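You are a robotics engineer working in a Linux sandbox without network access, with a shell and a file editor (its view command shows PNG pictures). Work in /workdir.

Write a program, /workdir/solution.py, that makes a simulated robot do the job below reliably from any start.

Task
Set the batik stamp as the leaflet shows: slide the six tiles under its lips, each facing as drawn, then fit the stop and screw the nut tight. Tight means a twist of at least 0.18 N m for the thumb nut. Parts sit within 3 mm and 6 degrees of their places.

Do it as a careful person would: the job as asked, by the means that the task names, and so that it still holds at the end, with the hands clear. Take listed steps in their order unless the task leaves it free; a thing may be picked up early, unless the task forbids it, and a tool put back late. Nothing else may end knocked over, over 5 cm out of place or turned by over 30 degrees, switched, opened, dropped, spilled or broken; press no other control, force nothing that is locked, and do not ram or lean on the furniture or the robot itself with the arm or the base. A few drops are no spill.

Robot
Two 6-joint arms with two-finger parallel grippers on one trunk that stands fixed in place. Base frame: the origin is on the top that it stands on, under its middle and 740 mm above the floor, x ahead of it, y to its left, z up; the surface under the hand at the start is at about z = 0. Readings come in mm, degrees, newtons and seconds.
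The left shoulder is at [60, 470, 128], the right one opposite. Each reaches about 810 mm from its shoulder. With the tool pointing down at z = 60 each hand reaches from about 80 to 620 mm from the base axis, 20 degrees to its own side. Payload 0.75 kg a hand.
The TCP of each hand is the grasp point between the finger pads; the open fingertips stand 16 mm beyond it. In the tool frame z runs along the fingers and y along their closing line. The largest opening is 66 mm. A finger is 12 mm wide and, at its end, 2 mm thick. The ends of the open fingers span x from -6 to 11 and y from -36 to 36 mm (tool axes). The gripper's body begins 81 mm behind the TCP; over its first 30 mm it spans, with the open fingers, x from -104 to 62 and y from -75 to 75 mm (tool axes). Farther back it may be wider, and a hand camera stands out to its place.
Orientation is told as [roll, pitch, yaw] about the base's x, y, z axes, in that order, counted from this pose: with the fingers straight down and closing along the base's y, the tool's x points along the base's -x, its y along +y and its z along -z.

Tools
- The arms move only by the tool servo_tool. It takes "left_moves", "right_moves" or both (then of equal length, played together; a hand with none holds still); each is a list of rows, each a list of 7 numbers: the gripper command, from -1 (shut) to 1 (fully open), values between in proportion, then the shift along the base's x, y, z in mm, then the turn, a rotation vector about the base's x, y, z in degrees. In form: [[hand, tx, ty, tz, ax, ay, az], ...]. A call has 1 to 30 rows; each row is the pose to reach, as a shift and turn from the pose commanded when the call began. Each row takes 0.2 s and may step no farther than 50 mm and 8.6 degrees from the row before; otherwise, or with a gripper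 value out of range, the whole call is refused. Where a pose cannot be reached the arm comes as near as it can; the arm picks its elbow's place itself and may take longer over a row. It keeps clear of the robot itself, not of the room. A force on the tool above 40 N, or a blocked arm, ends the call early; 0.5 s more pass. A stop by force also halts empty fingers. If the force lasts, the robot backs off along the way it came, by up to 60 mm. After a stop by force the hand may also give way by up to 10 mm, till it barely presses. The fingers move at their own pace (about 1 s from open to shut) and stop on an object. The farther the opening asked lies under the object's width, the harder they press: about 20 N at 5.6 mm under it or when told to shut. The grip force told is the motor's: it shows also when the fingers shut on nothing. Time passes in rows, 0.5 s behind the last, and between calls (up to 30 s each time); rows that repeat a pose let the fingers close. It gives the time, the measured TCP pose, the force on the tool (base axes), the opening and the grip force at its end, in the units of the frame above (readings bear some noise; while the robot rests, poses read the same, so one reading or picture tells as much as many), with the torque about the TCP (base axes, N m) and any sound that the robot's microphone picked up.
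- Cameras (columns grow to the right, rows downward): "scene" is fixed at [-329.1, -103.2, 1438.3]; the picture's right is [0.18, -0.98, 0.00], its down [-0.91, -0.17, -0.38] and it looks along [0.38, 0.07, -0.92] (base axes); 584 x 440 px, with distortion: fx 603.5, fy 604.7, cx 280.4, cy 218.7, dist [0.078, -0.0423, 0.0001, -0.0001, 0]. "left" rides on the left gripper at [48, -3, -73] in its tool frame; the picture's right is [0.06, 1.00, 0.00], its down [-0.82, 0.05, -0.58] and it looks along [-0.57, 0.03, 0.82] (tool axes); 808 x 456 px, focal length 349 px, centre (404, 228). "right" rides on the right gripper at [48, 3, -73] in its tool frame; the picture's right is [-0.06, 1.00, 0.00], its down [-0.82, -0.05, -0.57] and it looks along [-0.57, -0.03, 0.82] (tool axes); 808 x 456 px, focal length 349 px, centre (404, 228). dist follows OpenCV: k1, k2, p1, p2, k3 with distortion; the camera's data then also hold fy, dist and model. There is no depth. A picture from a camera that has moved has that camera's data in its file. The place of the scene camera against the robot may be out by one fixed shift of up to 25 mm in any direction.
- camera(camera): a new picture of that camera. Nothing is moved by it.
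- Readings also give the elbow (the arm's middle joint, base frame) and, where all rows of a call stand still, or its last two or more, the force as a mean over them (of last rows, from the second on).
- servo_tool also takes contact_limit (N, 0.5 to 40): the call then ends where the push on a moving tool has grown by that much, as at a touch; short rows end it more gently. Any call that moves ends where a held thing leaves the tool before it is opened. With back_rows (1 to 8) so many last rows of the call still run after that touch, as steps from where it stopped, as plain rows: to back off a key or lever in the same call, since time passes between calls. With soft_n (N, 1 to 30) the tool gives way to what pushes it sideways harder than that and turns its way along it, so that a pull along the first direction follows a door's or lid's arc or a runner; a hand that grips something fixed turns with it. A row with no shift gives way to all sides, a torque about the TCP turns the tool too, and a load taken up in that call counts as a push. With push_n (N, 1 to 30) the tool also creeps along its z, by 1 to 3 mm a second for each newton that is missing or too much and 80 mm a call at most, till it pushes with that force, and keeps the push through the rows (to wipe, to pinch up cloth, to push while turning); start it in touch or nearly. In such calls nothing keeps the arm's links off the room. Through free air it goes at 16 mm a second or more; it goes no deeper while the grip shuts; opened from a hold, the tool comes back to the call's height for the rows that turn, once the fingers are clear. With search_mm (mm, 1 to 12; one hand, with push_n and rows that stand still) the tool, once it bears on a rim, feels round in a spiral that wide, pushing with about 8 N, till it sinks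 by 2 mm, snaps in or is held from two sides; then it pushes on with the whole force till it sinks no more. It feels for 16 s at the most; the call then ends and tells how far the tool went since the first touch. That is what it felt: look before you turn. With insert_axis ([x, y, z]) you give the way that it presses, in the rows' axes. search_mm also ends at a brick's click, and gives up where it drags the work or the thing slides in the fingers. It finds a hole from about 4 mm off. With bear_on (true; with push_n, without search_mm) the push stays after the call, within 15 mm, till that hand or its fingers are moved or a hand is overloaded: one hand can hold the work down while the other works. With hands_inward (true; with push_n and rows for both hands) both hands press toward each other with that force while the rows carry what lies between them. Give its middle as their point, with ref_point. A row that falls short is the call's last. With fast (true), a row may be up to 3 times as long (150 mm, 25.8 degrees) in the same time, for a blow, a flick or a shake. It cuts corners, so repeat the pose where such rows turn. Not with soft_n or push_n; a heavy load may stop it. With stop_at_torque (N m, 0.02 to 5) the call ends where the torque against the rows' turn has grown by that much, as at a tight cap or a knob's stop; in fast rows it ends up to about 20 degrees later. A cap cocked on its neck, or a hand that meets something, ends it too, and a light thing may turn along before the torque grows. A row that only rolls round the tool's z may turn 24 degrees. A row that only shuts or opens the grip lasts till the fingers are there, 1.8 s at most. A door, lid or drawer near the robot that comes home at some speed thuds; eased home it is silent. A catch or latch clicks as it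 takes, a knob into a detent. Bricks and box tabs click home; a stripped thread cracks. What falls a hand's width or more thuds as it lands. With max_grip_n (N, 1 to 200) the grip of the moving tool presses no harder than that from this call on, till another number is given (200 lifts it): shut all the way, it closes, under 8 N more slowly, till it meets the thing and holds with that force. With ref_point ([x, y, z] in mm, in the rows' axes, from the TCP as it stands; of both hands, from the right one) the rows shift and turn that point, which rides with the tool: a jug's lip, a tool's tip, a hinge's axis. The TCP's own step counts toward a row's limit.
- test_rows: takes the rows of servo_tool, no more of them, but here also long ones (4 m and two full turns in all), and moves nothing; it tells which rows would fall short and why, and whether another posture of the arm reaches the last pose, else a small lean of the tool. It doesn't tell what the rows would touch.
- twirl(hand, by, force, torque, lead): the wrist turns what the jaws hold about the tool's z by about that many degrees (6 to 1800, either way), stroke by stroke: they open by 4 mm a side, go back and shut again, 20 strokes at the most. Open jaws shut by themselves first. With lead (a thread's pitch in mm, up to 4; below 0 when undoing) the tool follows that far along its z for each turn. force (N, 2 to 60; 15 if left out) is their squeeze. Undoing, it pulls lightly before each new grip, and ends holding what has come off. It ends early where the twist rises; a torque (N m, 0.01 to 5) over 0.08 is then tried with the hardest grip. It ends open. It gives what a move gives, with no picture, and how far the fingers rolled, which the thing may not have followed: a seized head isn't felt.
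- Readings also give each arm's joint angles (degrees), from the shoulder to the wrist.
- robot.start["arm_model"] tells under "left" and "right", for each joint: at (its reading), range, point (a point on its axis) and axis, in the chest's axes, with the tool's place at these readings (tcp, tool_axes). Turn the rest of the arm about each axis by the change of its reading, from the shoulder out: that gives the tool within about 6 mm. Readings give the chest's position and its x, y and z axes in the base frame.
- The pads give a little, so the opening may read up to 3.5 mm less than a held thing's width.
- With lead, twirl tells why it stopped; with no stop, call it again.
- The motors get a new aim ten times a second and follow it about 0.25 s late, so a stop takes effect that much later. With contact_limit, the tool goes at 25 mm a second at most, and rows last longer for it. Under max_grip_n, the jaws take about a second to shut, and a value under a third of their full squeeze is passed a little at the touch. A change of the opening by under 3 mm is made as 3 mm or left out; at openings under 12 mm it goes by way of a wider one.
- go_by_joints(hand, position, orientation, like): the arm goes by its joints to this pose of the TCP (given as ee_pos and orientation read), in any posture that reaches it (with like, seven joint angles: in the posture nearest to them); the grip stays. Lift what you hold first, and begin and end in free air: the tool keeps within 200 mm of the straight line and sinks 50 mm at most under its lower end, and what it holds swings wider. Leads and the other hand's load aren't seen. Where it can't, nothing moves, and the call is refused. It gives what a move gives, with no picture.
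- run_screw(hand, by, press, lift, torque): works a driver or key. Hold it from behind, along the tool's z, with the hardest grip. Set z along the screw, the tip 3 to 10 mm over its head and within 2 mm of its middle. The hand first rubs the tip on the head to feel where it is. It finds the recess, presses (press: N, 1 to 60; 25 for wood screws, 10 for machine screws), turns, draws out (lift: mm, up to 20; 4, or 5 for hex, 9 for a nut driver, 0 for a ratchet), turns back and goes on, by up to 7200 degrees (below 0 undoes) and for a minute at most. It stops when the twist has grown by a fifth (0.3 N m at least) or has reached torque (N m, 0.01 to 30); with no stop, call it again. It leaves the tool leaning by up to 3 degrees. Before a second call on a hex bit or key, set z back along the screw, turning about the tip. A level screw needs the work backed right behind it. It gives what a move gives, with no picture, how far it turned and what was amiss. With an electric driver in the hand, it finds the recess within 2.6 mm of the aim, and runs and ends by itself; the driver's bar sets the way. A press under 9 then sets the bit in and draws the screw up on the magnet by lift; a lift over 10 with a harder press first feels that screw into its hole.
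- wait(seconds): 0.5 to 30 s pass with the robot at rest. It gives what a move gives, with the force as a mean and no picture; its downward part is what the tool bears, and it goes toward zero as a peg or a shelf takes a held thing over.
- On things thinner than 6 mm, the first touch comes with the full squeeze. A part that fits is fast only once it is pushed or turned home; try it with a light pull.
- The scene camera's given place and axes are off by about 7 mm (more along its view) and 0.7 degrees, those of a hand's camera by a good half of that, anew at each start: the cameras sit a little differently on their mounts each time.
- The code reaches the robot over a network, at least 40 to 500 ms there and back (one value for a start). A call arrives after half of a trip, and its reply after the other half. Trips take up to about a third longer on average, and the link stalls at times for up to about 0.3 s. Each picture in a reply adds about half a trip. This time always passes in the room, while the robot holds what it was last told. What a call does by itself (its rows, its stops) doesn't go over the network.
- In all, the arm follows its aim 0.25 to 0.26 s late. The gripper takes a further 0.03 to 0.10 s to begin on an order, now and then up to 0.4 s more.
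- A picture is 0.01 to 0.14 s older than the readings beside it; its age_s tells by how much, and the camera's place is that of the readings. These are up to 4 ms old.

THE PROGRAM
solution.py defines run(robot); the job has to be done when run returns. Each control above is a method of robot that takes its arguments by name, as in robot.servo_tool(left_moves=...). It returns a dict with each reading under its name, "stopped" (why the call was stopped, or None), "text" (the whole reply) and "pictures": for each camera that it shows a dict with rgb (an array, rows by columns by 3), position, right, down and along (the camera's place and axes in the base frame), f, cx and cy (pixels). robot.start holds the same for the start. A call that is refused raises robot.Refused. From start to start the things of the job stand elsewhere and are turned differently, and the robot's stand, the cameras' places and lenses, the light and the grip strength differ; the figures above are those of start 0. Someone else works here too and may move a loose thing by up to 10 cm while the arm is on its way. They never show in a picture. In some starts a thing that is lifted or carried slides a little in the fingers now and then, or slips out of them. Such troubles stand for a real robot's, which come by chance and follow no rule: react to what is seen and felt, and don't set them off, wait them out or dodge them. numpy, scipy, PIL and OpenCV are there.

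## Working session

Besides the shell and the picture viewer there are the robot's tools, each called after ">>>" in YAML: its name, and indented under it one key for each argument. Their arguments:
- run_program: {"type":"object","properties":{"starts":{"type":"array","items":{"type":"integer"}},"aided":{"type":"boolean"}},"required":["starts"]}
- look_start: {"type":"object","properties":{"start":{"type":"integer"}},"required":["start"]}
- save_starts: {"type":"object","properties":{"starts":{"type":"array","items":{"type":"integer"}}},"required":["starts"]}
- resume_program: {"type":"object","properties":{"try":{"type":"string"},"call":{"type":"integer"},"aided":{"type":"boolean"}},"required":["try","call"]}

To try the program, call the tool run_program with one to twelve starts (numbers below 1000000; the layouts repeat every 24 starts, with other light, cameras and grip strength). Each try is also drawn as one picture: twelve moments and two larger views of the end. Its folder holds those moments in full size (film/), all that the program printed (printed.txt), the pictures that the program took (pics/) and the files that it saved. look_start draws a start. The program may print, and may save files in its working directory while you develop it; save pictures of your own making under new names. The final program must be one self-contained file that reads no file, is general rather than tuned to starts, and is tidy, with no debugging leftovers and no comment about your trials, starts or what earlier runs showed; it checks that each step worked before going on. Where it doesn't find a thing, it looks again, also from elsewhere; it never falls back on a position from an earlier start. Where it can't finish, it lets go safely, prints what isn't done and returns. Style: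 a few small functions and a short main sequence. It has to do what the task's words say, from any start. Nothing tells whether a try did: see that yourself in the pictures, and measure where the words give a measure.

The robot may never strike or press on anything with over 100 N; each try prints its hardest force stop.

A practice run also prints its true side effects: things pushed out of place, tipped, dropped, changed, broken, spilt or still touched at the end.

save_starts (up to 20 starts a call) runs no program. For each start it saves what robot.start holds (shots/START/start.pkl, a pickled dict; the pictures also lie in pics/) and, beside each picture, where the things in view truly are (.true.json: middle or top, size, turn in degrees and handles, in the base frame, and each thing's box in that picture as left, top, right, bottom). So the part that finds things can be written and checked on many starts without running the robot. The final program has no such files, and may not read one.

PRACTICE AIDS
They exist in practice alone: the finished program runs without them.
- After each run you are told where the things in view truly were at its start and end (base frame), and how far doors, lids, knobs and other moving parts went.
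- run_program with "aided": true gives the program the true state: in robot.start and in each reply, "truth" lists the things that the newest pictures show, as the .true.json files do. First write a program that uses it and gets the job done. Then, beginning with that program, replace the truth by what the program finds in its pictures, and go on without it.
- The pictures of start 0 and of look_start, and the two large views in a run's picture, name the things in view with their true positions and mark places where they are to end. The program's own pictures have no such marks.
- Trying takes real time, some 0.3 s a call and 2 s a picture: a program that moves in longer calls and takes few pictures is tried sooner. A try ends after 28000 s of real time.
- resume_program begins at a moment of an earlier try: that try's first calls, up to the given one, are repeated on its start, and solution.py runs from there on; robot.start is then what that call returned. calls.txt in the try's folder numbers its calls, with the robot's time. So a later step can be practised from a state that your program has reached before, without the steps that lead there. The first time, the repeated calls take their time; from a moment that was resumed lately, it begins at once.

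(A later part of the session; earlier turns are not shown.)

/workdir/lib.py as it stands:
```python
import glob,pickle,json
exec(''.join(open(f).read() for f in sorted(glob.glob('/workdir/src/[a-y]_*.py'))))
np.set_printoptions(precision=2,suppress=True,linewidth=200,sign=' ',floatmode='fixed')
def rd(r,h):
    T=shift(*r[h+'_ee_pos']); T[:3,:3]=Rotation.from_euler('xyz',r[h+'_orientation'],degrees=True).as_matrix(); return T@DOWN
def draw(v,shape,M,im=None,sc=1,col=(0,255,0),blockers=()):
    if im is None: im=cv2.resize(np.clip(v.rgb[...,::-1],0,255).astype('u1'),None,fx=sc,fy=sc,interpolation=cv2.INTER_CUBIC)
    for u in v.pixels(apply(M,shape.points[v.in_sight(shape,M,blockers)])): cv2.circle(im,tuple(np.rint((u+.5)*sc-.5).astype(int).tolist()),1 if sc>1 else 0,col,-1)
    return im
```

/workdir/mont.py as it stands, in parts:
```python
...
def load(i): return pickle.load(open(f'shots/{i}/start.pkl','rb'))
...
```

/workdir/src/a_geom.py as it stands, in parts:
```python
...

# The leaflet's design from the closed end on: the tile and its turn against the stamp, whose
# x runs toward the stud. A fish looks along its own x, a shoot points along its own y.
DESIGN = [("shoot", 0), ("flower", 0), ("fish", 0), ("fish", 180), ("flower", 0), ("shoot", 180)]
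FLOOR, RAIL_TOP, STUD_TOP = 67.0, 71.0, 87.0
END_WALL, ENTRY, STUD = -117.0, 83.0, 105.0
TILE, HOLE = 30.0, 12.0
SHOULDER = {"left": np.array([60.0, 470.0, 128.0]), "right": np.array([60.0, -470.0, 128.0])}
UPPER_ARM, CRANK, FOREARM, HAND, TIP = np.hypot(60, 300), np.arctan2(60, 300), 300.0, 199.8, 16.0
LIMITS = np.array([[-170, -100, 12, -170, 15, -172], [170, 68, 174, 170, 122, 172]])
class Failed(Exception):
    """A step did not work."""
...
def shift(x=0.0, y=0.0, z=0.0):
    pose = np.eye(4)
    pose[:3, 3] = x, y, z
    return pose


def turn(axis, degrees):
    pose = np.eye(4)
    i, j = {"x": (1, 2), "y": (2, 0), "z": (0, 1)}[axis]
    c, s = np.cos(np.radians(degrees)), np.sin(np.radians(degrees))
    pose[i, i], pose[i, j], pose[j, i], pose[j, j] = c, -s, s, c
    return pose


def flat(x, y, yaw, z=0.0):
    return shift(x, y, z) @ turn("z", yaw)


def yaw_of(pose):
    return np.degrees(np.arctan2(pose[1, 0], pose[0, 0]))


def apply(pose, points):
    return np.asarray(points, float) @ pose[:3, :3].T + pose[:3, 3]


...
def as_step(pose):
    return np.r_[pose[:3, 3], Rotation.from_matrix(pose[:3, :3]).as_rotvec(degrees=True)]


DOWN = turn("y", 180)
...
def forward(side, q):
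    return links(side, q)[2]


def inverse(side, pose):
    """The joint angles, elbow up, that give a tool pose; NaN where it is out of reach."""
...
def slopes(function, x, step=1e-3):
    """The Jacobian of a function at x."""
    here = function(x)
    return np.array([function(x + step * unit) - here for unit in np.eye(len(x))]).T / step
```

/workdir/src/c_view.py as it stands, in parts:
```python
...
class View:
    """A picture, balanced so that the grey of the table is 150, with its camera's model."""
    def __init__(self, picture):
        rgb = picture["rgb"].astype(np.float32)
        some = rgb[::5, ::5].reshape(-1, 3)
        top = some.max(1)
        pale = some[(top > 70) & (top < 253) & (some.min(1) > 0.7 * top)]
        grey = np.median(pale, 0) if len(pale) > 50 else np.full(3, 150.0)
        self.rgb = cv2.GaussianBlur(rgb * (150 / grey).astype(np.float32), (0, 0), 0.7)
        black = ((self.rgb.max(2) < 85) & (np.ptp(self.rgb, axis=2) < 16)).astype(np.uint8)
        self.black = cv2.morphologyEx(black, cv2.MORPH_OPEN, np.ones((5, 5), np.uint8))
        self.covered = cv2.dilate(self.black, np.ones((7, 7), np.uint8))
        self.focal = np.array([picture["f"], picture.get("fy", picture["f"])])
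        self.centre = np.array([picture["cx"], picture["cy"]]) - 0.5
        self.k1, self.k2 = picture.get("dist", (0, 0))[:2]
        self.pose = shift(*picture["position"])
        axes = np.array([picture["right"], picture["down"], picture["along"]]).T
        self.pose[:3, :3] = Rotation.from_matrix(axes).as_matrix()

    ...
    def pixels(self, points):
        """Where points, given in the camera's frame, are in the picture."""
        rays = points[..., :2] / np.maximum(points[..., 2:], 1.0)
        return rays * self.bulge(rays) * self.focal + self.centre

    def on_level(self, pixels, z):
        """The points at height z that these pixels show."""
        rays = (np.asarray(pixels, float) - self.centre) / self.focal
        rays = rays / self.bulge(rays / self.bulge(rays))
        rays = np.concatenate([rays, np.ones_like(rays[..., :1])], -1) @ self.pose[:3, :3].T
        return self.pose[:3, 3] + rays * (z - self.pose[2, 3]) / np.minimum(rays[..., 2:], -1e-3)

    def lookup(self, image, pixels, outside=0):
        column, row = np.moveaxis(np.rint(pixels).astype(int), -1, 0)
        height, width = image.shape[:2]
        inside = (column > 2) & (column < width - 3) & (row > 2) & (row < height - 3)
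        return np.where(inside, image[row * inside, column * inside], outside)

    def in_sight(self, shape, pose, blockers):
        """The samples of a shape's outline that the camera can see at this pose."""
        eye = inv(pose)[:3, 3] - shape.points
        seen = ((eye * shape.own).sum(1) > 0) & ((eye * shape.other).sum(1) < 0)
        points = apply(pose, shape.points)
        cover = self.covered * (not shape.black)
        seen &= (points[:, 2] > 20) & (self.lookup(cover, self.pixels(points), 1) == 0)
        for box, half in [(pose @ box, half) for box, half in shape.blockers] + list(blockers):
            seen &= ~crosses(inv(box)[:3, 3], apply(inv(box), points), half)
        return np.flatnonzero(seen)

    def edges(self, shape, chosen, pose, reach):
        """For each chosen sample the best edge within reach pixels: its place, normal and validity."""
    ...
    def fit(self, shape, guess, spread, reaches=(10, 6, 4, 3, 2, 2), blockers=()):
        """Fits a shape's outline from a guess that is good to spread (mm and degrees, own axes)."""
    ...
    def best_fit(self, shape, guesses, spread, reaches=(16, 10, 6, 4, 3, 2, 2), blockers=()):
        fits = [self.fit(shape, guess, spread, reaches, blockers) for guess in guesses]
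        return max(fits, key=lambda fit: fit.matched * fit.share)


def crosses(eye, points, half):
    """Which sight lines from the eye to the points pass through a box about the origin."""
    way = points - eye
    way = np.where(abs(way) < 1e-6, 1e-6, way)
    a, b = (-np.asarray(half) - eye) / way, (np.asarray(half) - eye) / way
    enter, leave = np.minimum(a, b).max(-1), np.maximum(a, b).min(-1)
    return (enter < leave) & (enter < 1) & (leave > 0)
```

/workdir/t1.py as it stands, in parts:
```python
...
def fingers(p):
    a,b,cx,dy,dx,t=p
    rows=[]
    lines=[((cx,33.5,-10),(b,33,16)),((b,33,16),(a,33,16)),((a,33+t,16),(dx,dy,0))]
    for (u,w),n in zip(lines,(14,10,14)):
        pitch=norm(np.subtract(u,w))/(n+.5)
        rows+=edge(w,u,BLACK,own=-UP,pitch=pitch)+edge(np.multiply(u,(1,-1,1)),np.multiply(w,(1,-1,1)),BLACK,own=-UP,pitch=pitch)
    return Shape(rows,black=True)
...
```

View /workdir/v/a.png

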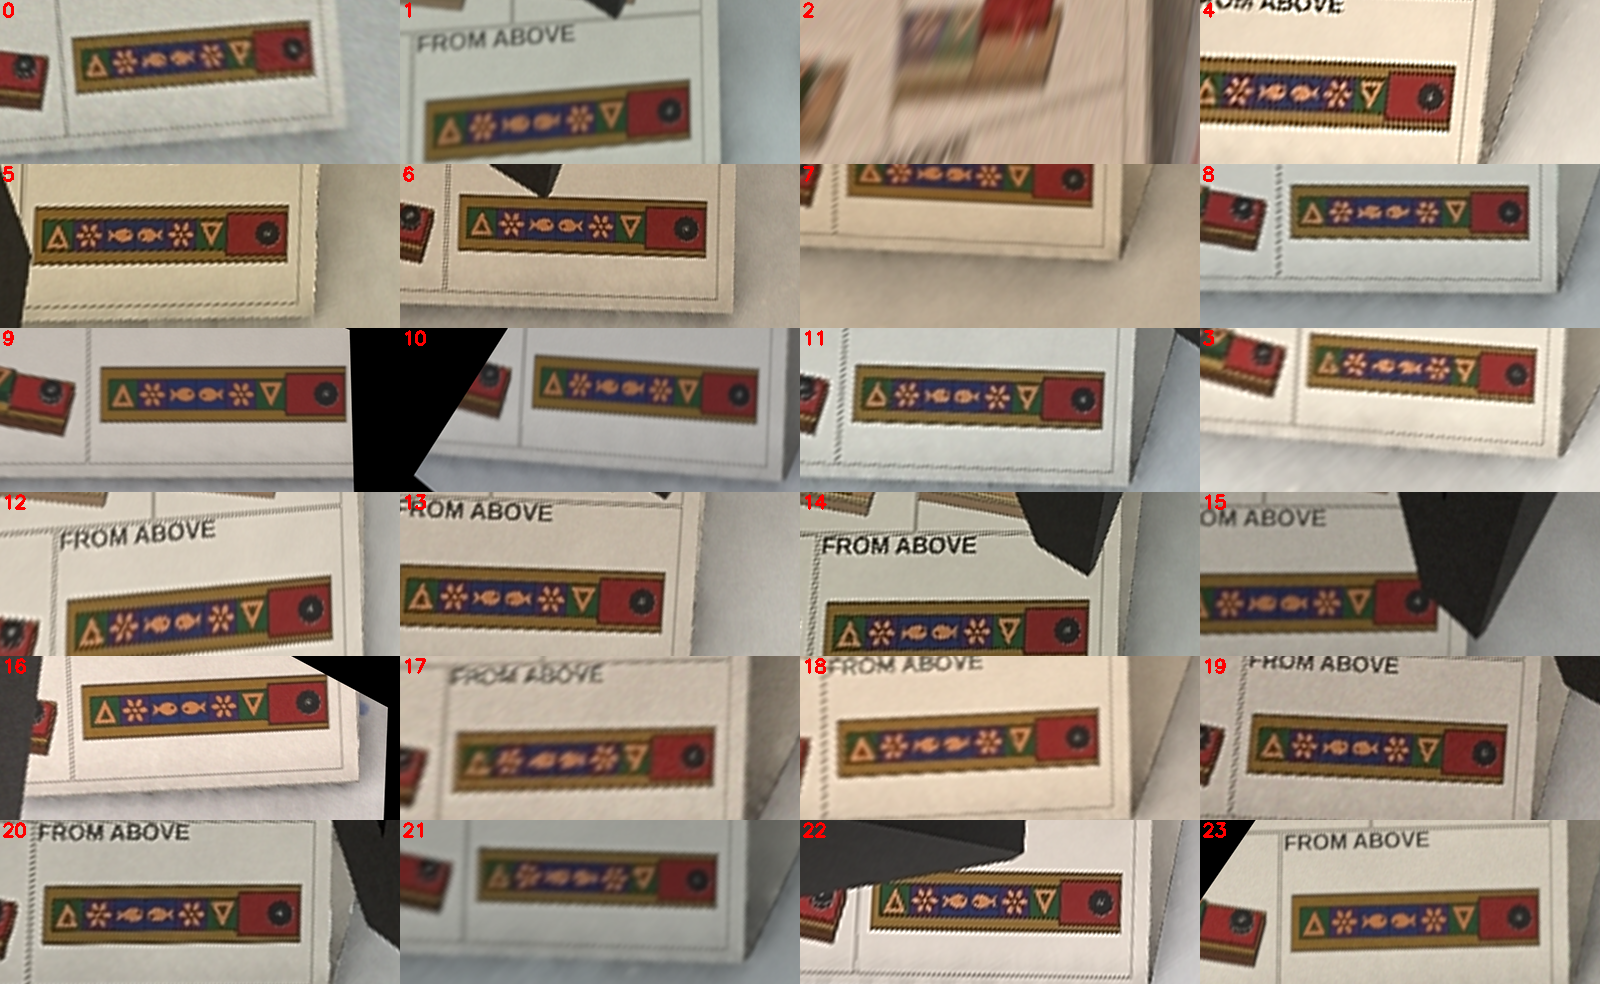

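```bash
cd /workdir
cat > src/b_shapes.py <<'E'

# ---------------------------------------------------------------- models of the things

UP = np.array([0.0, 0.0, 1.0])
# Weights of red, green and blue that are larger on the thing than next to it.
BRASS, COPPER, STEEL, BLACK = (0, 1, -1), (1, 0, -1), (-0.7, 0, 0.7), (-0.33, -0.33, -0.33)


class Shape:
    """Samples along edges. One shows where its own face looks at the camera and the other doesn't."""

    def __init__(self, rows):
        self.points, self.along, self.own, self.other, self.colour = np.array(rows, float).swapaxes(0, 1)
        self.black = (self.colour == BLACK).all()


def edge(a, b, colour, own=UP, other=None, pitch=1.5):
    """The samples from a to b, with the own face on their left."""
    a, b = np.array(a, float), np.array(b, float)
    length = norm(b - a)
    count = max(1, int(length / pitch))
    other = -np.asarray(own) if other is None else other
    return [(a + (b - a) * (i + 1) / (count + 1), (b - a) / length, own, other, colour) for i in range(count)]


def twin_edges(a, b, *how):
    """An edge and its mirror image across y = 0."""
    return edge(a, b, *how) + edge(np.multiply(b, (1, -1, 1)), np.multiply(a, (1, -1, 1)), *how)


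def ring(corners, z, colour, pitch=1.5):
    """The rim of a level face whose corners run anticlockwise."""
    return [row for a, b in zip(corners, np.roll(corners, -1, 0))
            for row in edge((*a, z), (*b, z), colour, pitch=pitch)]


def prism(corners, low, high, colour, pitch=1.5):
    """The silhouette of an upright convex prism."""
    rows, after = [], np.roll(corners, -1, 0)
    faces = [np.r_[b[1] - a[1], a[0] - b[0], 0] for a, b in zip(corners, after)]
    for i, (a, b) in enumerate(zip(corners, after)):
        for start, end, own, other in (((*a, high), (*b, high), UP, faces[i]),
                                       ((*a, low), (*b, low), faces[i], -UP),
                                       ((*a, high), (*a, low), faces[i], faces[i - 1])):
            rows += edge(start, end, colour, own, other, pitch) + edge(end, start, colour, other, own, pitch)
    return rows


def oblong(x, y, cut=0.0):
    corners = [(x, y - cut), (x - cut, y), (cut - x, y), (-x, y - cut)] if cut else [(x, y), (-x, y)]
    return corners + [(-a, -b) for a, b in corners]


def oval(x, a, b, yaw=0, count=14):
    angles = np.linspace(0, 2 * np.pi, count, endpoint=False)
    a, b = np.array([a, b]) / np.cos(np.pi / count)
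    return apply(turn("z", yaw), np.c_[x + a * np.cos(angles), b * np.sin(angles), 0 * angles])[:, :2]


def stamp_shape():
    """The brass end wall, rails and lips, and the stud."""
    rows = ring([(END_WALL, -26), (END_WALL, 26), (-125, 26), (-125, -26)], 75, BRASS, 2)
    rail = [(68, 21.1, RAIL_TOP), (125, 21.1, RAIL_TOP), (125, 26, RAIL_TOP), (68, 26, RAIL_TOP)]
    lip = [(-114, 15.4, 73.2), (60.1, 15.4, 73.2), (64.1, 16.6, 73.2), (64.1, 21, 73.2)]
    for a, b in (*zip(rail, rail[1:]), *zip(lip, lip[1:]), ((63, 26, 73.2), (-114, 26, 73.2))):
        rows += twin_edges(a, b, BRASS, UP, -UP, 0.7 if norm(np.subtract(a, b)) < 9 else 2.5)
    return Shape(rows)


def finger_shape():
    """The ends of the fully open fingers, in the tool's frame."""
    lines = [((-1.6, 33, TIP), (-6.9, 33.5, -10)), ((8.4, 33, TIP), (-1.6, 33, TIP)), ((11.1, 43.7, 0), (8.4, 34, TIP))]
    return Shape([row for a, b in lines for row in twin_edges(a, b, BLACK, -UP)])


def tile_shape(paint, rims):
    """A painted block with a raised copper design."""
    design = [row for rim in rims for row in ring(np.array(rim), 29, COPPER, 1.0)]
    return Shape(prism(oblong(14.65, 14.65), 3, 26, paint) + design)


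@dataclass(frozen=True, eq=False)
class Kind:
    """A kind of part: its outline, its half sizes and how it is gripped."""
    name: str
    shape: Shape
    half: tuple
    width: float      # between the fingers
    grip_at: float    # height of the fingertips over its foot
    alike: int        # the turn after which it is the same again


FISH_RIM = [*np.roll(oval(3.5, 9.5, 6.8, count=20), 9, 0)[:-1], (-13, 8), (-10.5, 0), (-13, -8)]
SHOOT_RIMS = [[(0, 13.3), (-12.2, -12), (12.2, -12)], [(0, 1.8), (4.3, -7), (-4.3, -7)]]
PETALS = [oval(8.3, 4.7, 3.1, yaw, 10) for yaw in range(0, 360, 60)]
SHOOT = Kind("shoot", tile_shape((-1, 1, 0), SHOOT_RIMS), (15, 20, 14.5), 30, 12, 360)
FLOWER = Kind("flower", tile_shape((0, -1, 1), PETALS), (15, 20, 14.5), 30, 12, 180)
FISH = Kind("fish", tile_shape((-1, 0, 1), [FISH_RIM]), (15, 20, 14.5), 30, 12, 360)
STOP = Kind("stop", Shape(prism(oblong(28.7, 19.7, 2), 0, 10, (1, -1, 0))
                          + ring(oval(HOLE, 3.5, 3.5, count=20)[::-1], 10, (1, -1, 0))), (29, 20, 5), 40, 4, 360)
NUT = Kind("nut", Shape(prism(oval(0, 12.5, 12.5, count=48), 0, 13, BLACK)), (13, 13, 6.5), 26, 3, 30)
STAMP, FINGERS = stamp_shape(), finger_shape()
# The leaflet's design from the closed end on: each tile with its turn against the stamp, whose
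# x runs toward the stud. A fish looks along its own x, a shoot points along its own y.
DESIGN = [(SHOOT, 0), (FLOWER, 0), (FISH, 0), (FISH, 180), (FLOWER, 0), (SHOOT, 180)]
LEAFLET_FACE, LEAFLET_BACK = shift(y=-96) @ turn("x", 62.5), shift(y=96) @ turn("x", 102)


def stamp_probes():
    """Points (x, y, z, weight) on the stamp's orange top and around it."""
    along = [(x, y, 70, 1 if abs(y) < 20 else -1) for x in range(-120, 121, 20) for y in (-38, -18, 0, 18, 38)]
    return np.array(along + [(x, y, 70, -2) for x in (-135, 135) for y in (-18, 0, 18)], float)


def leaflet_probes():
    """Points (x, y, z, weight) on the leaflet's three rows of pictures and on the paper between."""
    spans = [(220, -195, -120), (220, -60, 200), (133, -195, 75), (133, 110, 165),
             (50, -195, -145), (50, -60, 35), (50, 65, 195)]
    rows = [(u, v, 0, 1) for v, a, b in spans for u in np.linspace(a, b, (b - a) // 18 + 1)]
    rows += [(u, v, 0, -0.65) for v in (12, 92, 168, 252) for u in range(-190, 200, 20)]
    rows = np.array(rows + [(u, v, 0, -2) for u, v in ((-118, 50), (50, 50), (195, 133), (-100, 220))])
    return np.c_[apply(LEAFLET_FACE, rows[:, :3]), rows[:, 3]]


def hand_points(gap):
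    """Points on the fingers, the gripper's body and the camera, in the tool's frame."""
    levels = np.array([(16, -2, 9, 2), (0, -7, 12, 11), (-40, -22, 28, 25), (-80, -30, 30, 25)], float)
    points = []
    for z in (16, 8, 0, -10, -20, -30, -42, -55, -68):
        back, front, thick = (np.interp(-z, -levels[:, 0], column) for column in levels.T[1:])
        points += [(x, s * (gap / 2 + y), z) for x in np.linspace(back, front, 3) for y in (0, thick) for s in (-1, 1)]
    points += itertools.product((-30, 0, 30), np.linspace(-75, 75, 7), (-81, -105))
    points += itertools.product((40, 62), (-12, 12), (-65, -95))
    points += itertools.product((-115, -88, -60), (-25, 0, 25), (-95, -135))
    points += itertools.product((-30, 30), (-30, 30), (-130, -160, -190))
    return np.array(points, float)
E
python - <<'E'
s=open('src/a_geom.py').read()
a=s.index("# The leaflet's design"); b=s.index('FLOOR, RAIL_TOP')
s=s[:a]+"# Heights over the table and places along the stamp, from its middle toward the stud.\n"+s[b:]
open('src/a_geom.py','w').write(s)
s=open('src/c_view.py').read()
s=s.replace('''        for box, half in [(pose @ box, half) for box, half in shape.blockers] + list(blockers):
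            seen &= ~crosses(inv(box)[:3, 3], apply(inv(box), points), half)
        return np.flatnonzero(seen)''','''        return np.flatnonzero(seen & ~hidden(np.zeros(3), points, blockers))''')
a=s.index('def crosses')
s=s[:a].rstrip()+'''

    def locate(self, probes, mask, cell=5, rim=50):
        """The standing pose at which weighted probes best cover a mask, and how well they do."""
        grid = np.moveaxis(np.mgrid[-550:900:cell, -700:700:cell], 0, -1)
        mask = cv2.GaussianBlur(mask.astype(np.float32), (0, 0), 1.0)
        maps = {z: self.lookup(mask, self.where(np.dstack([grid, np.full(grid.shape[:2], z)])))
                for z in set(probes[:, 2])}
        found = []
        for yaw in range(0, 360, 2):
            cells = np.rint(apply(turn("z", yaw), probes[:, :3])[:, :2] / cell).astype(int)
            score = sum(weight * maps[z][rim + i:i - rim, rim + j:j - rim]
                        for (i, j), (z, weight) in zip(cells, probes[:, 2:].tolist()))
            i, j = np.unravel_index(score.argmax(), score.shape)
            found.append((flat(*grid[rim + i, rim + j], yaw), score[i, j] / np.maximum(probes[:, 3], 0).sum()))
        return max(found, key=lambda pair: pair[1])

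    def orange(self):
        r, g, b = np.moveaxis(self.rgb, -1, 0)
        return (b < 0.55 * r) & (g > 0.38 * r) & (g < 0.9 * r) & (r > 50)

    def printed(self):
        return (np.ptp(self.rgb, axis=2) > 0.22 * self.rgb.max(2)) & (self.black == 0)


def hidden(eye, points, boxes):
    """Which sight lines from the eye to the points pass through one of the boxes (pose, half sizes)."""
    blocked = np.zeros(len(points), bool)
    for pose, half in boxes:
        start = apply(inv(pose), eye)
        way = apply(inv(pose), points) - start
        way[abs(way) < 1e-6] = 1e-6
        a, b = (-np.asarray(half) - start) / way, (np.asarray(half) - start) / way
        enter, leave = np.minimum(a, b).max(-1), np.maximum(a, b).min(-1)
        blocked |= (enter < leave) & (enter < 1) & (leave > 0)
    return blocked
'''
s=s.replace('''    def on_level(''','''    def where(self, points):
        """Where points, given in the base frame, are in the picture."""
        return self.pixels(apply(inv(self.pose), points))

    def on_level(''')
open('src/c_view.py','w').write(s)
E
cat > t5.py <<'E'
# calibrate all surveys (truth stamp), save camera poses; colour statistics of the parts
from lib import *
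from scipy.optimize import least_squares
L=pickle.load(open('layouts.pkl','rb')); K={k.name:k for k in(SHOOT,FLOWER,FISH,STOP,NUT)}
SP=stamp_probes(); cams={}; stats={k:[] for k in K}
for d in sorted(glob.glob('runs/00[78]_start*')):
  n=int(d.split('start')[1])%24; A=pickle.load(open(d+'/log.pkl','rb'))
  S=flat(*[x for x in L[n] if x[0]=='stamp'][0][1:])
  for h,ks in(('left',(5,7)),('right',(6,8))):
    fs=[]
    for k in ks:
        a=A[k]; v=View(a['pic']); S2,_=v.locate(SP,v.orange())
        fs.append((v.best_fit(STAMP,[inv(v.pose)@S2@turn('z',y)@shift(x) for x in(-10,10) for y in(0,180)],(20,20,20,3,3,3),reaches=(10,6,4,3,2,2)),v,a))
    f,v,a=max(fs,key=lambda t:t[0].matched*t[0].share)
    if f.share<.75: print('bad',n,h); continue
    T=rd(a['r'],h); m0=inv(T)@v.pose; q=inverse(h,T); C=np.linalg.cholesky(inv(inv(f.info)+np.diag([.3]*3+[.1]*3)**2)).T
    g=v.best_fit(FINGERS,[inv(m0)@shift(x,y) for x in(-8,0,8) for y in(-6,0,6)],(8,8,8,.01,.01,.01),reaches=(16,10,6,4,3,2)); m=inv(g.pose)
    if g.share<.6: print('fingers',n,h,g.share)
    x=least_squares(lambda x:np.r_[C@as_step(inv(f.pose)@inv(forward(h,q+x[:6])@m)@S),x/[2,2,2,2,2,3]],np.zeros(6)).x
    for i,a in enumerate(A):
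        if a['h']!=h: continue
        v=View(a['pic']); v.pose=cams[n,i]=forward(h,inverse(h,rd(a['r'],h))+x)@m
        for name,*p in L[n]:
            if name not in K: continue
            k=K[name]; P=flat(*p); M=inv(v.pose)@P
            if norm(M[:3,3])>480 or v.lookup(np.ones((456,808)),v.pixels(M[:3,3]))==0: continue
            f=v.fit(k.shape,M,(8,8,5,.5,.5,3))
            if f.share<.6 or f.matched<40: continue
            z=26 if k.half[2]>10 else 2*k.half[2]
            pts=[(sx*12.5,12.5 if name=='shoot' else sy*12.5,z) for sx in(-1,1) for sy in(-1,1)] if z==26 else [(-7,0,z),(0,7,z),(0,-7,z)]
            stats[name].append(np.median(v.lookup(v.rgb[...,0],v.pixels(apply(f.pose,pts)))[:,None]*[1,0,0]+v.lookup(v.rgb[...,1],v.pixels(apply(f.pose,pts)))[:,None]*[0,1,0]+v.lookup(v.rgb[...,2],v.pixels(apply(f.pose,pts)))[:,None]*[0,0,1],0))
pickle.dump(cams,open('scams.pkl','wb'))
for k,s in stats.items():
    s=np.array(s); hsv=cv2.cvtColor((s[None]/255).astype('f4'),cv2.COLOR_RGB2HSV)[0]; hsv[:,0]=(hsv[:,0]+(30 if k=='stop' else 0))%360; hsv[:,2]*=255
    print(k,len(s),*np.percentile(hsv,[0,5,50,95,100],axis=0).T)
E
python t5.py
```

```text
fingers 5 left 0.5857142857142857
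fingers 6 left 0.5857142857142857
fingers 23 left 0.5857142857142857
shoot 67 [   0.00  128.92  135.78  141.76  148.12] [ 0.00  0.23  0.37  0.46  0.49] [   0.00   41.66   77.74   88.48  113.57]
flower 52 [ 256.68  257.23  261.23  266.40  275.60] [ 0.26  0.36  0.43  0.50  0.53] [  68.85   78.85   87.85   99.69  105.57]
fish 62 [ 225.58  226.69  228.29  231.86  232.53] [ 0.32  0.42  0.50  0.60  0.60] [  47.36   88.52  100.32  111.63  117.80]
stop 42 [ 28.66  29.00  29.64  30.31  30.45] [ 0.73  0.76  0.77  0.79  0.79] [ 113.27  115.10  143.36  181.81  193.21]
nut 33 [ 226.34  233.61  271.72  348.63  353.72] [ 0.01  0.02  0.04  0.06  0.07] [ 42.48  44.28  58.62  71.80  77.68]
```

```bash
cd /workdir; python - <<'E'
s=open('src/c_view.py').read()
s=s.replace('''        black = ((self.rgb.max(2) < 85) & (np.ptp(self.rgb, axis=2) < 16)).astype(np.uint8)
''','''        self.hue, self.sat, self.value = cv2.split(cv2.cvtColor(self.rgb, cv2.COLOR_RGB2HSV))
        black = ((self.value < 92) & ((self.sat - 0.12) * self.value < 4)).astype(np.uint8)
''')
s=s.replace('''        return (np.ptp(self.rgb, axis=2) > 0.22 * self.rgb.max(2)) & (self.black == 0)
''','''        return (self.sat > 0.22) & (self.black == 0)

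    def blobs(self, kind):
        """Where on the table there are patches of this kind's colour and about its size."""
        mask = self.black
        if kind.colour:
            hue, hue_range, least, brightest = kind.colour
            near = abs((self.hue - hue + 180) % 360 - 180) < hue_range
            mask = (near & (self.sat > least) & (self.value < brightest) & (self.black == 0)).astype(np.uint8)
            mask = cv2.morphologyEx(mask, cv2.MORPH_CLOSE, np.ones((5, 5), np.uint8))
        for outline in cv2.findContours(mask, cv2.RETR_EXTERNAL, cv2.CHAIN_APPROX_NONE)[0]:
            centre, sides, _ = cv2.minAreaRect(outline)
            spot = self.on_level(centre, 1.2 * kind.half[2])
            depth = apply(inv(self.pose), spot)[2]
            sides = (np.array(sides) + 1) * depth / self.focal[0] / kind.width
            if 0 < depth < 800 and sides.min() > 0.55 and 0.8 < sides.max() < 2.2:
                yield spot
''')
open('src/c_view.py','w').write(s)
s=open('src/b_shapes.py').read()
a=s.index('@dataclass(frozen'); b=s.index('STAMP, FINGERS')
s=s[:a]+'''@dataclass(frozen=True, eq=False)
class Kind:
    """A kind of part: how it looks and how it is gripped."""
    name: str
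    shape: Shape
    colour: tuple                   # hue, its range, least saturation, greatest value; none for black
    alike: int = 360                # the turn after which it is the same again
    half: tuple = (15, 20, 14.5)    # half sizes
    width: float = 30               # between the fingers
    grip_at: float = 12             # height of the fingertips over its foot


FISH_RIM = [*np.roll(oval(3.5, 9.5, 6.8, count=20), 9, 0)[:-1], (-13, 8), (-10.5, 0), (-13, -8)]
SHOOT_RIMS = [[(0, 13.3), (-12.2, -12), (12.2, -12)], [(0, 1.8), (4.3, -7), (-4.3, -7)]]
PETALS = [oval(8.3, 4.7, 3.1, yaw, 10) for yaw in range(0, 360, 60)]
STOP_RIMS = prism(oblong(28.7, 19.7, 2), 0, 10, RED) + ring(oval(HOLE, 3.5, 3.5, count=20)[::-1], 10, RED)
SHOOT = Kind("shoot tile", tile_shape((-1, 1, 0), SHOOT_RIMS), (130, 45, 0.2, 170))
FLOWER = Kind("flower tile", tile_shape((0, -1, 1), PETALS), (275, 28, 0.25, 170), 180)
FISH = Kind("fish tile", tile_shape((-1, 0, 1), [FISH_RIM]), (225, 18, 0.35, 140))
STOP = Kind("stop", Shape(STOP_RIMS), (0, 10, 0.55, 400), 360, (29, 20, 5), 40, 4)
NUT = Kind("nut", Shape(prism(oval(0, 12.5, 12.5, count=48), 0, 13, BLACK)), (), 30, (13, 13, 6.5), 26, 3)
KINDS = (SHOOT, FLOWER, FISH, STOP, NUT)
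'''+s[b:]
s=s.replace("BRASS, COPPER, STEEL, BLACK = (0, 1, -1), (1, 0, -1), (-0.7, 0, 0.7), (-0.33, -0.33, -0.33)","BRASS, COPPER, RED, BLACK = (0, 1, -1), (1, 0, -1), (1, -1, 0), (-0.33, -0.33, -0.33)")
open('src/b_shapes.py','w').write(s)
E
cat > src/d_arm.py <<'E'

# ---------------------------------------------------------------- the arms

# By friction a joint moves only once its aim leads it by about this many degrees.
PLAY = np.array([0.2, 0.8, 0.4, 0.2, 0.35, 0.25])
# The sets of joints for a small correction, those that move most finely first.
JOINT_SETS = sorted((list(joints) for count in range(1, 7) for joints in itertools.combinations(range(6), count)),
                    key=lambda joints: np.array([4, 9, 6, 1.5, 2, 1])[joints].sum())


def between(side, a, b, mm=42):
    """Joint postures from a to b, close enough to be rows."""
    poses = [forward(side, q) for q in np.linspace(a, b, 7)]
    steps = np.array([as_step(inv(one) @ two) for one, two in zip(poses, poses[1:])])
    count = 6 * max(norm(steps[:, :3], axis=1).max() / mm, norm(steps[:, 3:], axis=1).max() / 7.8)
    return list(np.linspace(a, b, int(count) + 2)[1:])


class Arm:
    """One arm with its calibration. It learns the lead that each joint's aim needs as it moves."""

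    def __init__(self, robot, side, offsets):
        self.robot, self.side, self.offsets = robot, side, offsets
        self.take(robot.start)
        self.aim, self.sag, self.play = self.read, np.zeros(6), PLAY
        self.mount = self.told_mount = inv(self.pose) @ View(robot.start["pictures"][side]).pose
        self.jaw, self.kind, self.held = 1.0, None, None

    @property
    def q(self):
        return self.read + self.offsets

    @property
    def pose(self):
        return forward(self.side, self.q)

    def take(self, reply):
        pose = shift(*reply[self.side + "_ee_pos"])
        pose[:3, :3] = Rotation.from_euler("xyz", reply[self.side + "_orientation"], degrees=True).as_matrix()
        self.read, self.reply = inverse(self.side, pose @ DOWN), reply
        self.gap = reply[self.side + "_finger_gap"]

    def picture(self):
        view = View(self.robot.camera(camera=self.side)["pictures"][self.side])
        self.read = inverse(self.side, view.pose @ inv(self.told_mount))
        view.pose = self.pose @ self.mount
        return view

    def send(self, aims, mm=42, **options):
        """Moves the commanded pose through these joint aims."""
        rows = [row for a, b in zip([self.aim, *aims], aims) for row in between(self.side, a, b, mm)]
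        for first in range(0, len(rows), 22):
            start, moves = forward(self.side, self.aim), []
            for self.aim in rows[first:first + 22]:
                pose = forward(self.side, self.aim)
                moves.append([self.jaw, *(pose - start)[:3, 3].tolist(), *as_step(pose @ inv(start))[3:].tolist()])
            self.take(self.robot.servo_tool(**{self.side + "_moves": moves}, **options))
            if self.reply["stopped"]:
                self.aim = self.read + self.sag
                raise Failed(f"the {self.side} arm was stopped: {self.reply['stopped']}")

    def drive(self, stops, mm=42, relax=True):
        """Goes through joint postures, leading each joint the way it is to move. Gives the last ways."""
        stops, aims = [self.read] + [q - self.offsets for q in stops], []
        for a, b in zip(stops, stops[1:]):
            way = np.sign(b - a) * (abs(b - a) > 0.02)
            aims += [q + self.sag + way * self.play for q in (a, b)]
        self.send(aims + [aims[-1]] * 2 + [stops[-1] + self.sag] * relax, mm)
        return way

    def move(self, *stops, mm=42):
        """Drives through free air and learns from how far each joint fell short."""
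        small = abs(stops[-1] - [self.q, *stops][-2]) < 2
        way = self.drive(stops, mm)
        short = (stops[-1] - self.q) * np.where(small, 0.8, 1)
        lead = self.sag + way * self.play + short
        self.play = np.clip(self.play + small * way * short / 2, 0.3 * PLAY, 2 * PLAY)
        self.sag = lead - way * self.play

    def relax(self):
        """Stops pressing on whatever the hand touches."""
        self.send([self.read + self.sag])

    def settle(self, goal, tolerance, tries=8):
        """Brings the tool or what it holds to a pose, within a tolerance in that pose's axes."""
        held = np.eye(4) if self.held is None else self.held

        def miss(q):
            return as_step(inv(goal) @ forward(self.side, q) @ held) / tolerance

        for _ in range(tries):
            now, slope = miss(self.q), slopes(miss, self.q)
            if abs(now).max() < 1:
                break
            for joints in JOINT_SETS:
                step = np.zeros(6)
                step[joints] = np.linalg.lstsq(slope[:, joints], -now, rcond=None)[0]
                if abs(now + slope @ step).max() < 0.65 and abs(step).max() < 3:
                    break
            self.move(self.q + step)
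        return abs(miss(self.q)).max() < 1

    def nodded(self, q, rise):
        """The posture in which the shoulder alone has raised the tool from q."""
        out = norm(forward(self.side, q)[:2, 3] - SHOULDER[self.side][:2])
        return q - np.eye(6)[1] * np.degrees(rise / out)

    def set_gap(self, gap):
        self.jaw = float(np.clip(gap / 33 - 1, -1, 1))
        self.send([self.aim])

    def posture(self, pose):
        q = inverse(self.side, pose)
        if not (abs(q - LIMITS.mean(0)) < np.ptp(LIMITS, axis=0) / 2).all():
            raise Failed(f"the {self.side} arm can't reach a pose")
        return q

    def aloft(self, waist, out=150):
        """A posture high over everything, with the camera looking outward."""
        return inverse(self.side, flat(*SHOULDER[self.side][:2], waist) @ shift(out, 0, 335) @ DOWN)

    def find_fingers(self, view):
        """Corrects the camera's mount by where it sees the open fingers."""
        guesses = [inv(self.told_mount) @ shift(x, y) for x in (-8, 0, 8) for y in (-6, 0, 6)]
        fit = view.best_fit(FINGERS, guesses, (8, 8, 8, 0.01, 0.01, 0.01))
        if fit.share > 0.45:
            self.mount = inv(fit.pose)
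        return fit.share > 0.45
E
cat > src/e_bench.py <<'E'

# ---------------------------------------------------------------- what stands on the table

@dataclass(eq=False)
class Part:
    kind: Kind
    pose: np.ndarray

    def apart(self, point):
        return norm(self.pose[:2, 3] - point[:2])


class Bench:
    """The arms, the stamp, the leaflet and the loose parts, as far as they are known."""

    def __init__(self, robot):
        self.robot = robot
        # A Kalman filter's state: each arm's joint offsets, then the stamp's x, y and yaw.
        self.state = np.zeros(15)
        self.doubt = np.diag(np.square([1.2, 1.2, 1.5, 2.5, 2.5, 3] * 2 + [20, 20, 3]))
        self.arms = [Arm(robot, "left", self.state[:6]), Arm(robot, "right", self.state[6:12])]
        self.leaflet, self.parts, self.tiles_set = None, [], 0

    @property
    def stamp(self):
        return flat(*self.state[12:])

    def calibrate(self, arm, fit, stamp=True):
        """Learns from a sighting of the stamp, or of a part that stands somewhere on the table."""
        own = slice(0, 6) if arm.side == "left" else slice(6, 12)

        def miss(state):
            seen = forward(arm.side, arm.read + state[own]) @ arm.mount @ fit.pose
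            return as_step(inv(seen) @ (flat(*state[12:]) if stamp else flat(*seen[:2, 3], yaw_of(seen))))

        floor = (0.4, 0.4, 0.5, 0.3, 0.15, 0.1) if stamp else (99, 99, 1.5, 1, 1, 99)
        state = self.state.copy()
        for _ in range(3):
            slope = slopes(miss, state)
            noise = inv(fit.info + 1e-4 * np.eye(6)) + np.diag(np.square(floor)) + 0.01 * slope[:, own] @ slope[:, own].T
            gain = self.doubt @ slope.T @ inv(slope @ self.doubt @ slope.T + noise)
            state = self.state - gain @ (miss(state) + slope @ (self.state - state))
        self.state[:] = state
        self.doubt = self.doubt - gain @ slope @ self.doubt

    def fixtures(self):
        """The things that stand still, as boxes: pose, half sizes, radius of the upright edges."""
        stamp, row = self.stamp, TILE * self.tiles_set / 2
        boxes = [(stamp @ shift(z=10), (139, 47, 10), 0), (stamp @ shift(z=37), (126, 28, 37), 0),
                 (stamp @ shift(STUD, 0, 77), (3, 3, 10), 3),
                 *((stamp @ shift(x, 0, 33), (27, 39, 33), 0) for x in (-110, 110)),
                 (shift(z=35), (44, 44, 35), 44), (shift(z=90) @ turn("y", -16) @ shift(z=240), (32, 32, 270), 32),
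                 (self.leaflet @ LEAFLET_FACE @ shift(y=148), (220, 156, 7), 0),
                 (self.leaflet @ LEAFLET_BACK @ shift(y=135), (220, 142, 10), 0)]
        boxes += [(shift(*shoulder[:2], z), (r, r, z), r) for shoulder in SHOULDER.values() for r, z in ((62, 85), (98, 14))]
        return boxes + [(stamp @ shift(SEAT + TILE / 2 - row, 0, 82), (row, 15, 14), 0)] * (row > 0)

    def obstacles(self, but=None):
        """A function that tells how far points are from the table and from all on it but one part."""
        boxes = self.fixtures() + [(shift(z=-110), (2000, 2000, 100), 0)]
        for part in self.parts:
            radius, height = 0.92 * norm(part.kind.half[:2]), part.kind.half[2]
            boxes += [(shift(*part.pose[:2, 3], height), (radius, radius, height), radius)] * (part is not but)
        poses, half, radius = (np.array(column, float) for column in zip(*boxes))
        into = inv(poses)

        def distance(points):
            over = abs(points @ into[:, :3, :3].swapaxes(1, 2) + into[:, None, :3, 3]) - half[:, None]
            side = np.hypot(*np.maximum(over[..., :2] + radius[:, None, None], 0).T).T - radius[:, None]
            return np.hypot(np.maximum(side, 0), np.maximum(over[..., 2], 0)).min(0)

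        return distance

    def in_the_clear(self, eye, points):
        """Which points no fixture hides from an eye."""
        return ~hidden(eye, np.array(points), [(pose, np.subtract(half, r / 5)) for pose, half, r in self.fixtures()])

    def notice(self, view):
        """Brings the list of loose parts up to date with a picture."""
        eye = view.pose[:3, 3]
        bare = cv2.erode(((view.value > 110) & (view.sat < 0.2)).astype(np.uint8), np.ones((5, 5), np.uint8))
        for part in list(self.parts):
            middle = apply(part.pose, (0, 0, part.kind.half[2]))
            if view.lookup(bare, view.where(middle)) and self.in_the_clear(eye, [middle])[0]:
                self.parts.remove(part)
        for kind in KINDS:
            for spot in view.blobs(kind):
                on_table = -120 < spot[0] < 640 and abs(spot[1]) < 600
                if on_table and norm(spot - eye) < 720 and self.in_the_clear(eye, [spot])[0]:
                    self.add(Part(kind, shift(*spot[:2])))

    def add(self, part):
        self.parts = [old for old in self.parts if old.kind is not part.kind or old.apart(part.pose[:, 3]) > 28]
        self.parts.append(part)
E
sed -i 's/^END_WALL, ENTRY, STUD = .*/END_WALL, SEAT, ENTRY, STUD = -117.0, 48.0, 83.0, 105.0/' src/a_geom.py
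cat > t6.py <<'E'
from lib import *
L=pickle.load(open('layouts.pkl','rb')); cams=pickle.load(open('scams.pkl','rb')); errs=[]
for d in sorted(glob.glob('runs/00[78]_start*')):
  n=int(d.split('start')[1])%24; A=pickle.load(open(d+'/log.pkl','rb'))
  b=Bench.__new__(Bench); b.state=np.r_[np.zeros(12),[x for x in L[n] if x[0]=='stamp'][0][1:]]; b.leaflet=flat(*[x for x in L[n] if x[0]=='leaflet'][0][1:]); b.parts=[]; b.tiles_set=0
  for h in('left','right'):
   for i,a in enumerate(A):
    if a['h']==h and (n,i) in cams: v=View(a['pic']); v.pose=cams[n,i]; b.notice(v)
  T=[x for x in L[n] if x[0] not in('stamp','leaflet')]
  miss=[t for t in T if not any(p.kind.name.startswith(t[0]) and p.apart(np.array(t[1:3]))<25 for p in b.parts)]
  false=[(p.kind.name,*p.pose[:2,3].round().tolist()) for p in b.parts if not any(p.kind.name.startswith(t[0]) and p.apart(np.array(t[1:3]))<25 for t in T)]
  e=[min(p.apart(np.array(t[1:3])) for t in T) for p in b.parts]
  print(n,'missed',miss,'false',false,'err',np.round(sorted(e)[-4:]))
E
python t6.py
```

```text
0 missed [('shoot', 107.0, 317.0, -168.0)] false [('flower tile', 196.0, 270.0)] err [  7.00   7.00  12.00  29.00]
1 missed [] false [] err [  2.00   2.00  11.00  14.00]
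2 missed [('fish', 202.0, 369.0, 108.0)] false [] err [ 11.00  12.00  17.00  21.00]
4 missed [('nut', 201.0, 340.0, -146.0)] false [('nut', 115.0, -205.0)] err [  8.00   8.00   8.00  23.00]
5 missed [] false [] err [  3.00   6.00   9.00  11.00]
6 missed [('flower', 192.0, -403.0, 66.0)] false [] err [  6.00   8.00  14.00  24.00]
7 missed [('shoot', 244.0, 337.0, 104.0), ('stop', 156.0, -350.0, 148.0)] false [] err [ 10.00  11.00  11.00  12.00]
8 missed [('flower', 109.0, 297.0, 74.0)] false [('flower tile', 157.0, -125.0)] err [ 11.00  11.00  12.00  20.00]
9 missed [] false [] err [  8.00   8.00   9.00  25.00]
10 missed [] false [('flower tile', 217.0, -4.0)] err [  4.00   5.00  10.00  14.00]
11 missed [('fish', 178.0, 324.0, -13.0), ('nut', -7.0, -315.0, 24.0)] false [('fish tile', 177.0, 297.0)] err [  5.00   9.00  10.00  27.00]
3 missed [('shoot', 225.0, 336.0, 15.0)] false [('nut', 198.0, 210.0)] err [  8.00  12.00  13.00  23.00]
12 missed [('shoot', 88.0, 323.0, -2.0)] false [] err [  8.00   9.00  12.00  14.00]
13 missed [('flower', 196.0, -406.0, -163.0)] false [] err [ 5.00  6.00  7.00  8.00]
14 missed [('flower', 144.0, 337.0, -142.0)] false [] err [  5.00   9.00  11.00  19.00]
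15 missed [('flower', 116.0, 331.0, -123.0)] false [] err [ 4.00  5.00  7.00  9.00]
16 missed [] false [('nut', 192.0, 5.0)] err [ 11.00  12.00  13.00  31.00]
17 missed [] false [] err [  9.00  11.00  12.00  23.00]
18 missed [('shoot', 165.0, 347.0, -165.0)] false [('flower tile', 164.0, -187.0), ('nut', 319.0, -559.0)] err [   7.00   11.00   13.00  413.00]
19 missed [('flower', 221.0, 377.0, -22.0)] false [] err [ 2.00  4.00  4.00  8.00]
20 missed [] false [] err [  8.00  10.00  13.00  14.00]
21 missed [] false [('flower tile', 47.0, 242.0)] err [  6.00  10.00  11.00  20.00]
22 missed [] false [] err [  8.00  10.00  13.00  14.00]
23 missed [] false [] err [ 4.00  4.00  4.00  6.00]
```

```bash
cd /workdir; python - <<'E'
s=open('src/c_view.py').read()
s=s.replace('''        """Where on the table there are patches of this kind's colour and about its size."""''','''        """Where there are patches of this kind's colour and about its size, and how vague each is."""''')
s=s.replace('''                yield spot
''','''                cut_off = kind.colour and self.lookup(self.covered, outline[:, 0], 1).mean() > 0.12
                yield spot, max(300, norm(spot - self.pose[:3, 3])) + 300 * bool(cut_off)
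''')
s=s.replace("if 0 < depth < 800 and","if 0 < depth < 720 and")
open('src/c_view.py','w').write(s)
s=open('src/b_shapes.py').read()
s=s.replace("KINDS = (SHOOT, FLOWER, FISH, STOP, NUT)","KINDS = (NUT, FLOWER, SHOOT, FISH, STOP)")
open('src/b_shapes.py','w').write(s)
s=open('src/e_bench.py').read()
s=s.replace('''    pose: np.ndarray

''','''    pose: np.ndarray
    vague: float = 300    # about the distance from which it was seen

''',1)
a=s.index('        for kind in KINDS:')
s=s[:a]+'''        for kind in KINDS:
            for spot, vague in view.blobs(kind):
                if -120 < spot[0] < 620 and abs(spot[1]) < 590 and self.in_the_clear(eye, [spot])[0]:
                    self.add(Part(kind, shift(*spot[:2]), vague))

    def add(self, part):
        """Lists a part, unless one at the same place was seen better."""
        same = [old for old in self.parts if old.apart(part.pose[:, 3]) < 29]
        if all(part.vague <= old.vague for old in same):
            self.parts = [old for old in self.parts if old not in same] + [part]
'''
open('src/e_bench.py','w').write(s)
E
python t6.py | cut -c1-200
```

```text
0 missed [] false [('flower tile', 196.0, 270.0), ('shoot tile', 111.0, 344.0)] err [ 15.00  16.00  28.00  29.00]
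1 missed [] false [] err [  2.00   9.00  11.00  11.00]
2 missed [('fish', 202.0, 369.0, 108.0)] false [] err [  4.00   4.00  11.00  21.00]
4 missed [] false [] err [  4.00   4.00   4.00  10.00]
5 missed [] false [] err [  5.00   5.00   9.00  16.00]
6 missed [('flower', 192.0, -403.0, 66.0)] false [('flower tile', 182.0, -374.0)] err [  6.00  14.00  24.00  31.00]
7 missed [] false [('fish tile', 209.0, 44.0)] err [  8.00  10.00  13.00  33.00]
8 missed [('flower', 109.0, 297.0, 74.0)] false [] err [  5.00   6.00   6.00  20.00]
9 missed [] false [] err [  5.00   7.00   9.00  11.00]
10 missed [] false [] err [  5.00   6.00   7.00  10.00]
11 missed [] false [] err [  4.00   5.00   9.00  11.00]
3 missed [] false [] err [  4.00   6.00   8.00  13.00]
12 missed [] false [] err [  5.00   5.00   9.00  14.00]
13 missed [] false [] err [  9.00   9.00  10.00  11.00]
14 missed [] false [] err [  4.00  11.00  13.00  14.00]
15 missed [] false [] err [  4.00   8.00   9.00  10.00]
16 missed [] false [] err [  8.00   9.00  12.00  13.00]
17 missed [] false [] err [  6.00   7.00   9.00  12.00]
18 missed [] false [('nut', 319.0, -559.0)] err [   7.00   13.00   14.00  413.00]
19 missed [] false [] err [  2.00   2.00   6.00  18.00]
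20 missed [] false [] err [  2.00   8.00  13.00  14.00]
21 missed [] false [] err [  3.00   4.00   6.00  16.00]
22 missed [] false [] err [  9.00  10.00  13.00  14.00]
23 missed [] false [] err [ 3.00  3.00  6.00  7.00]
```

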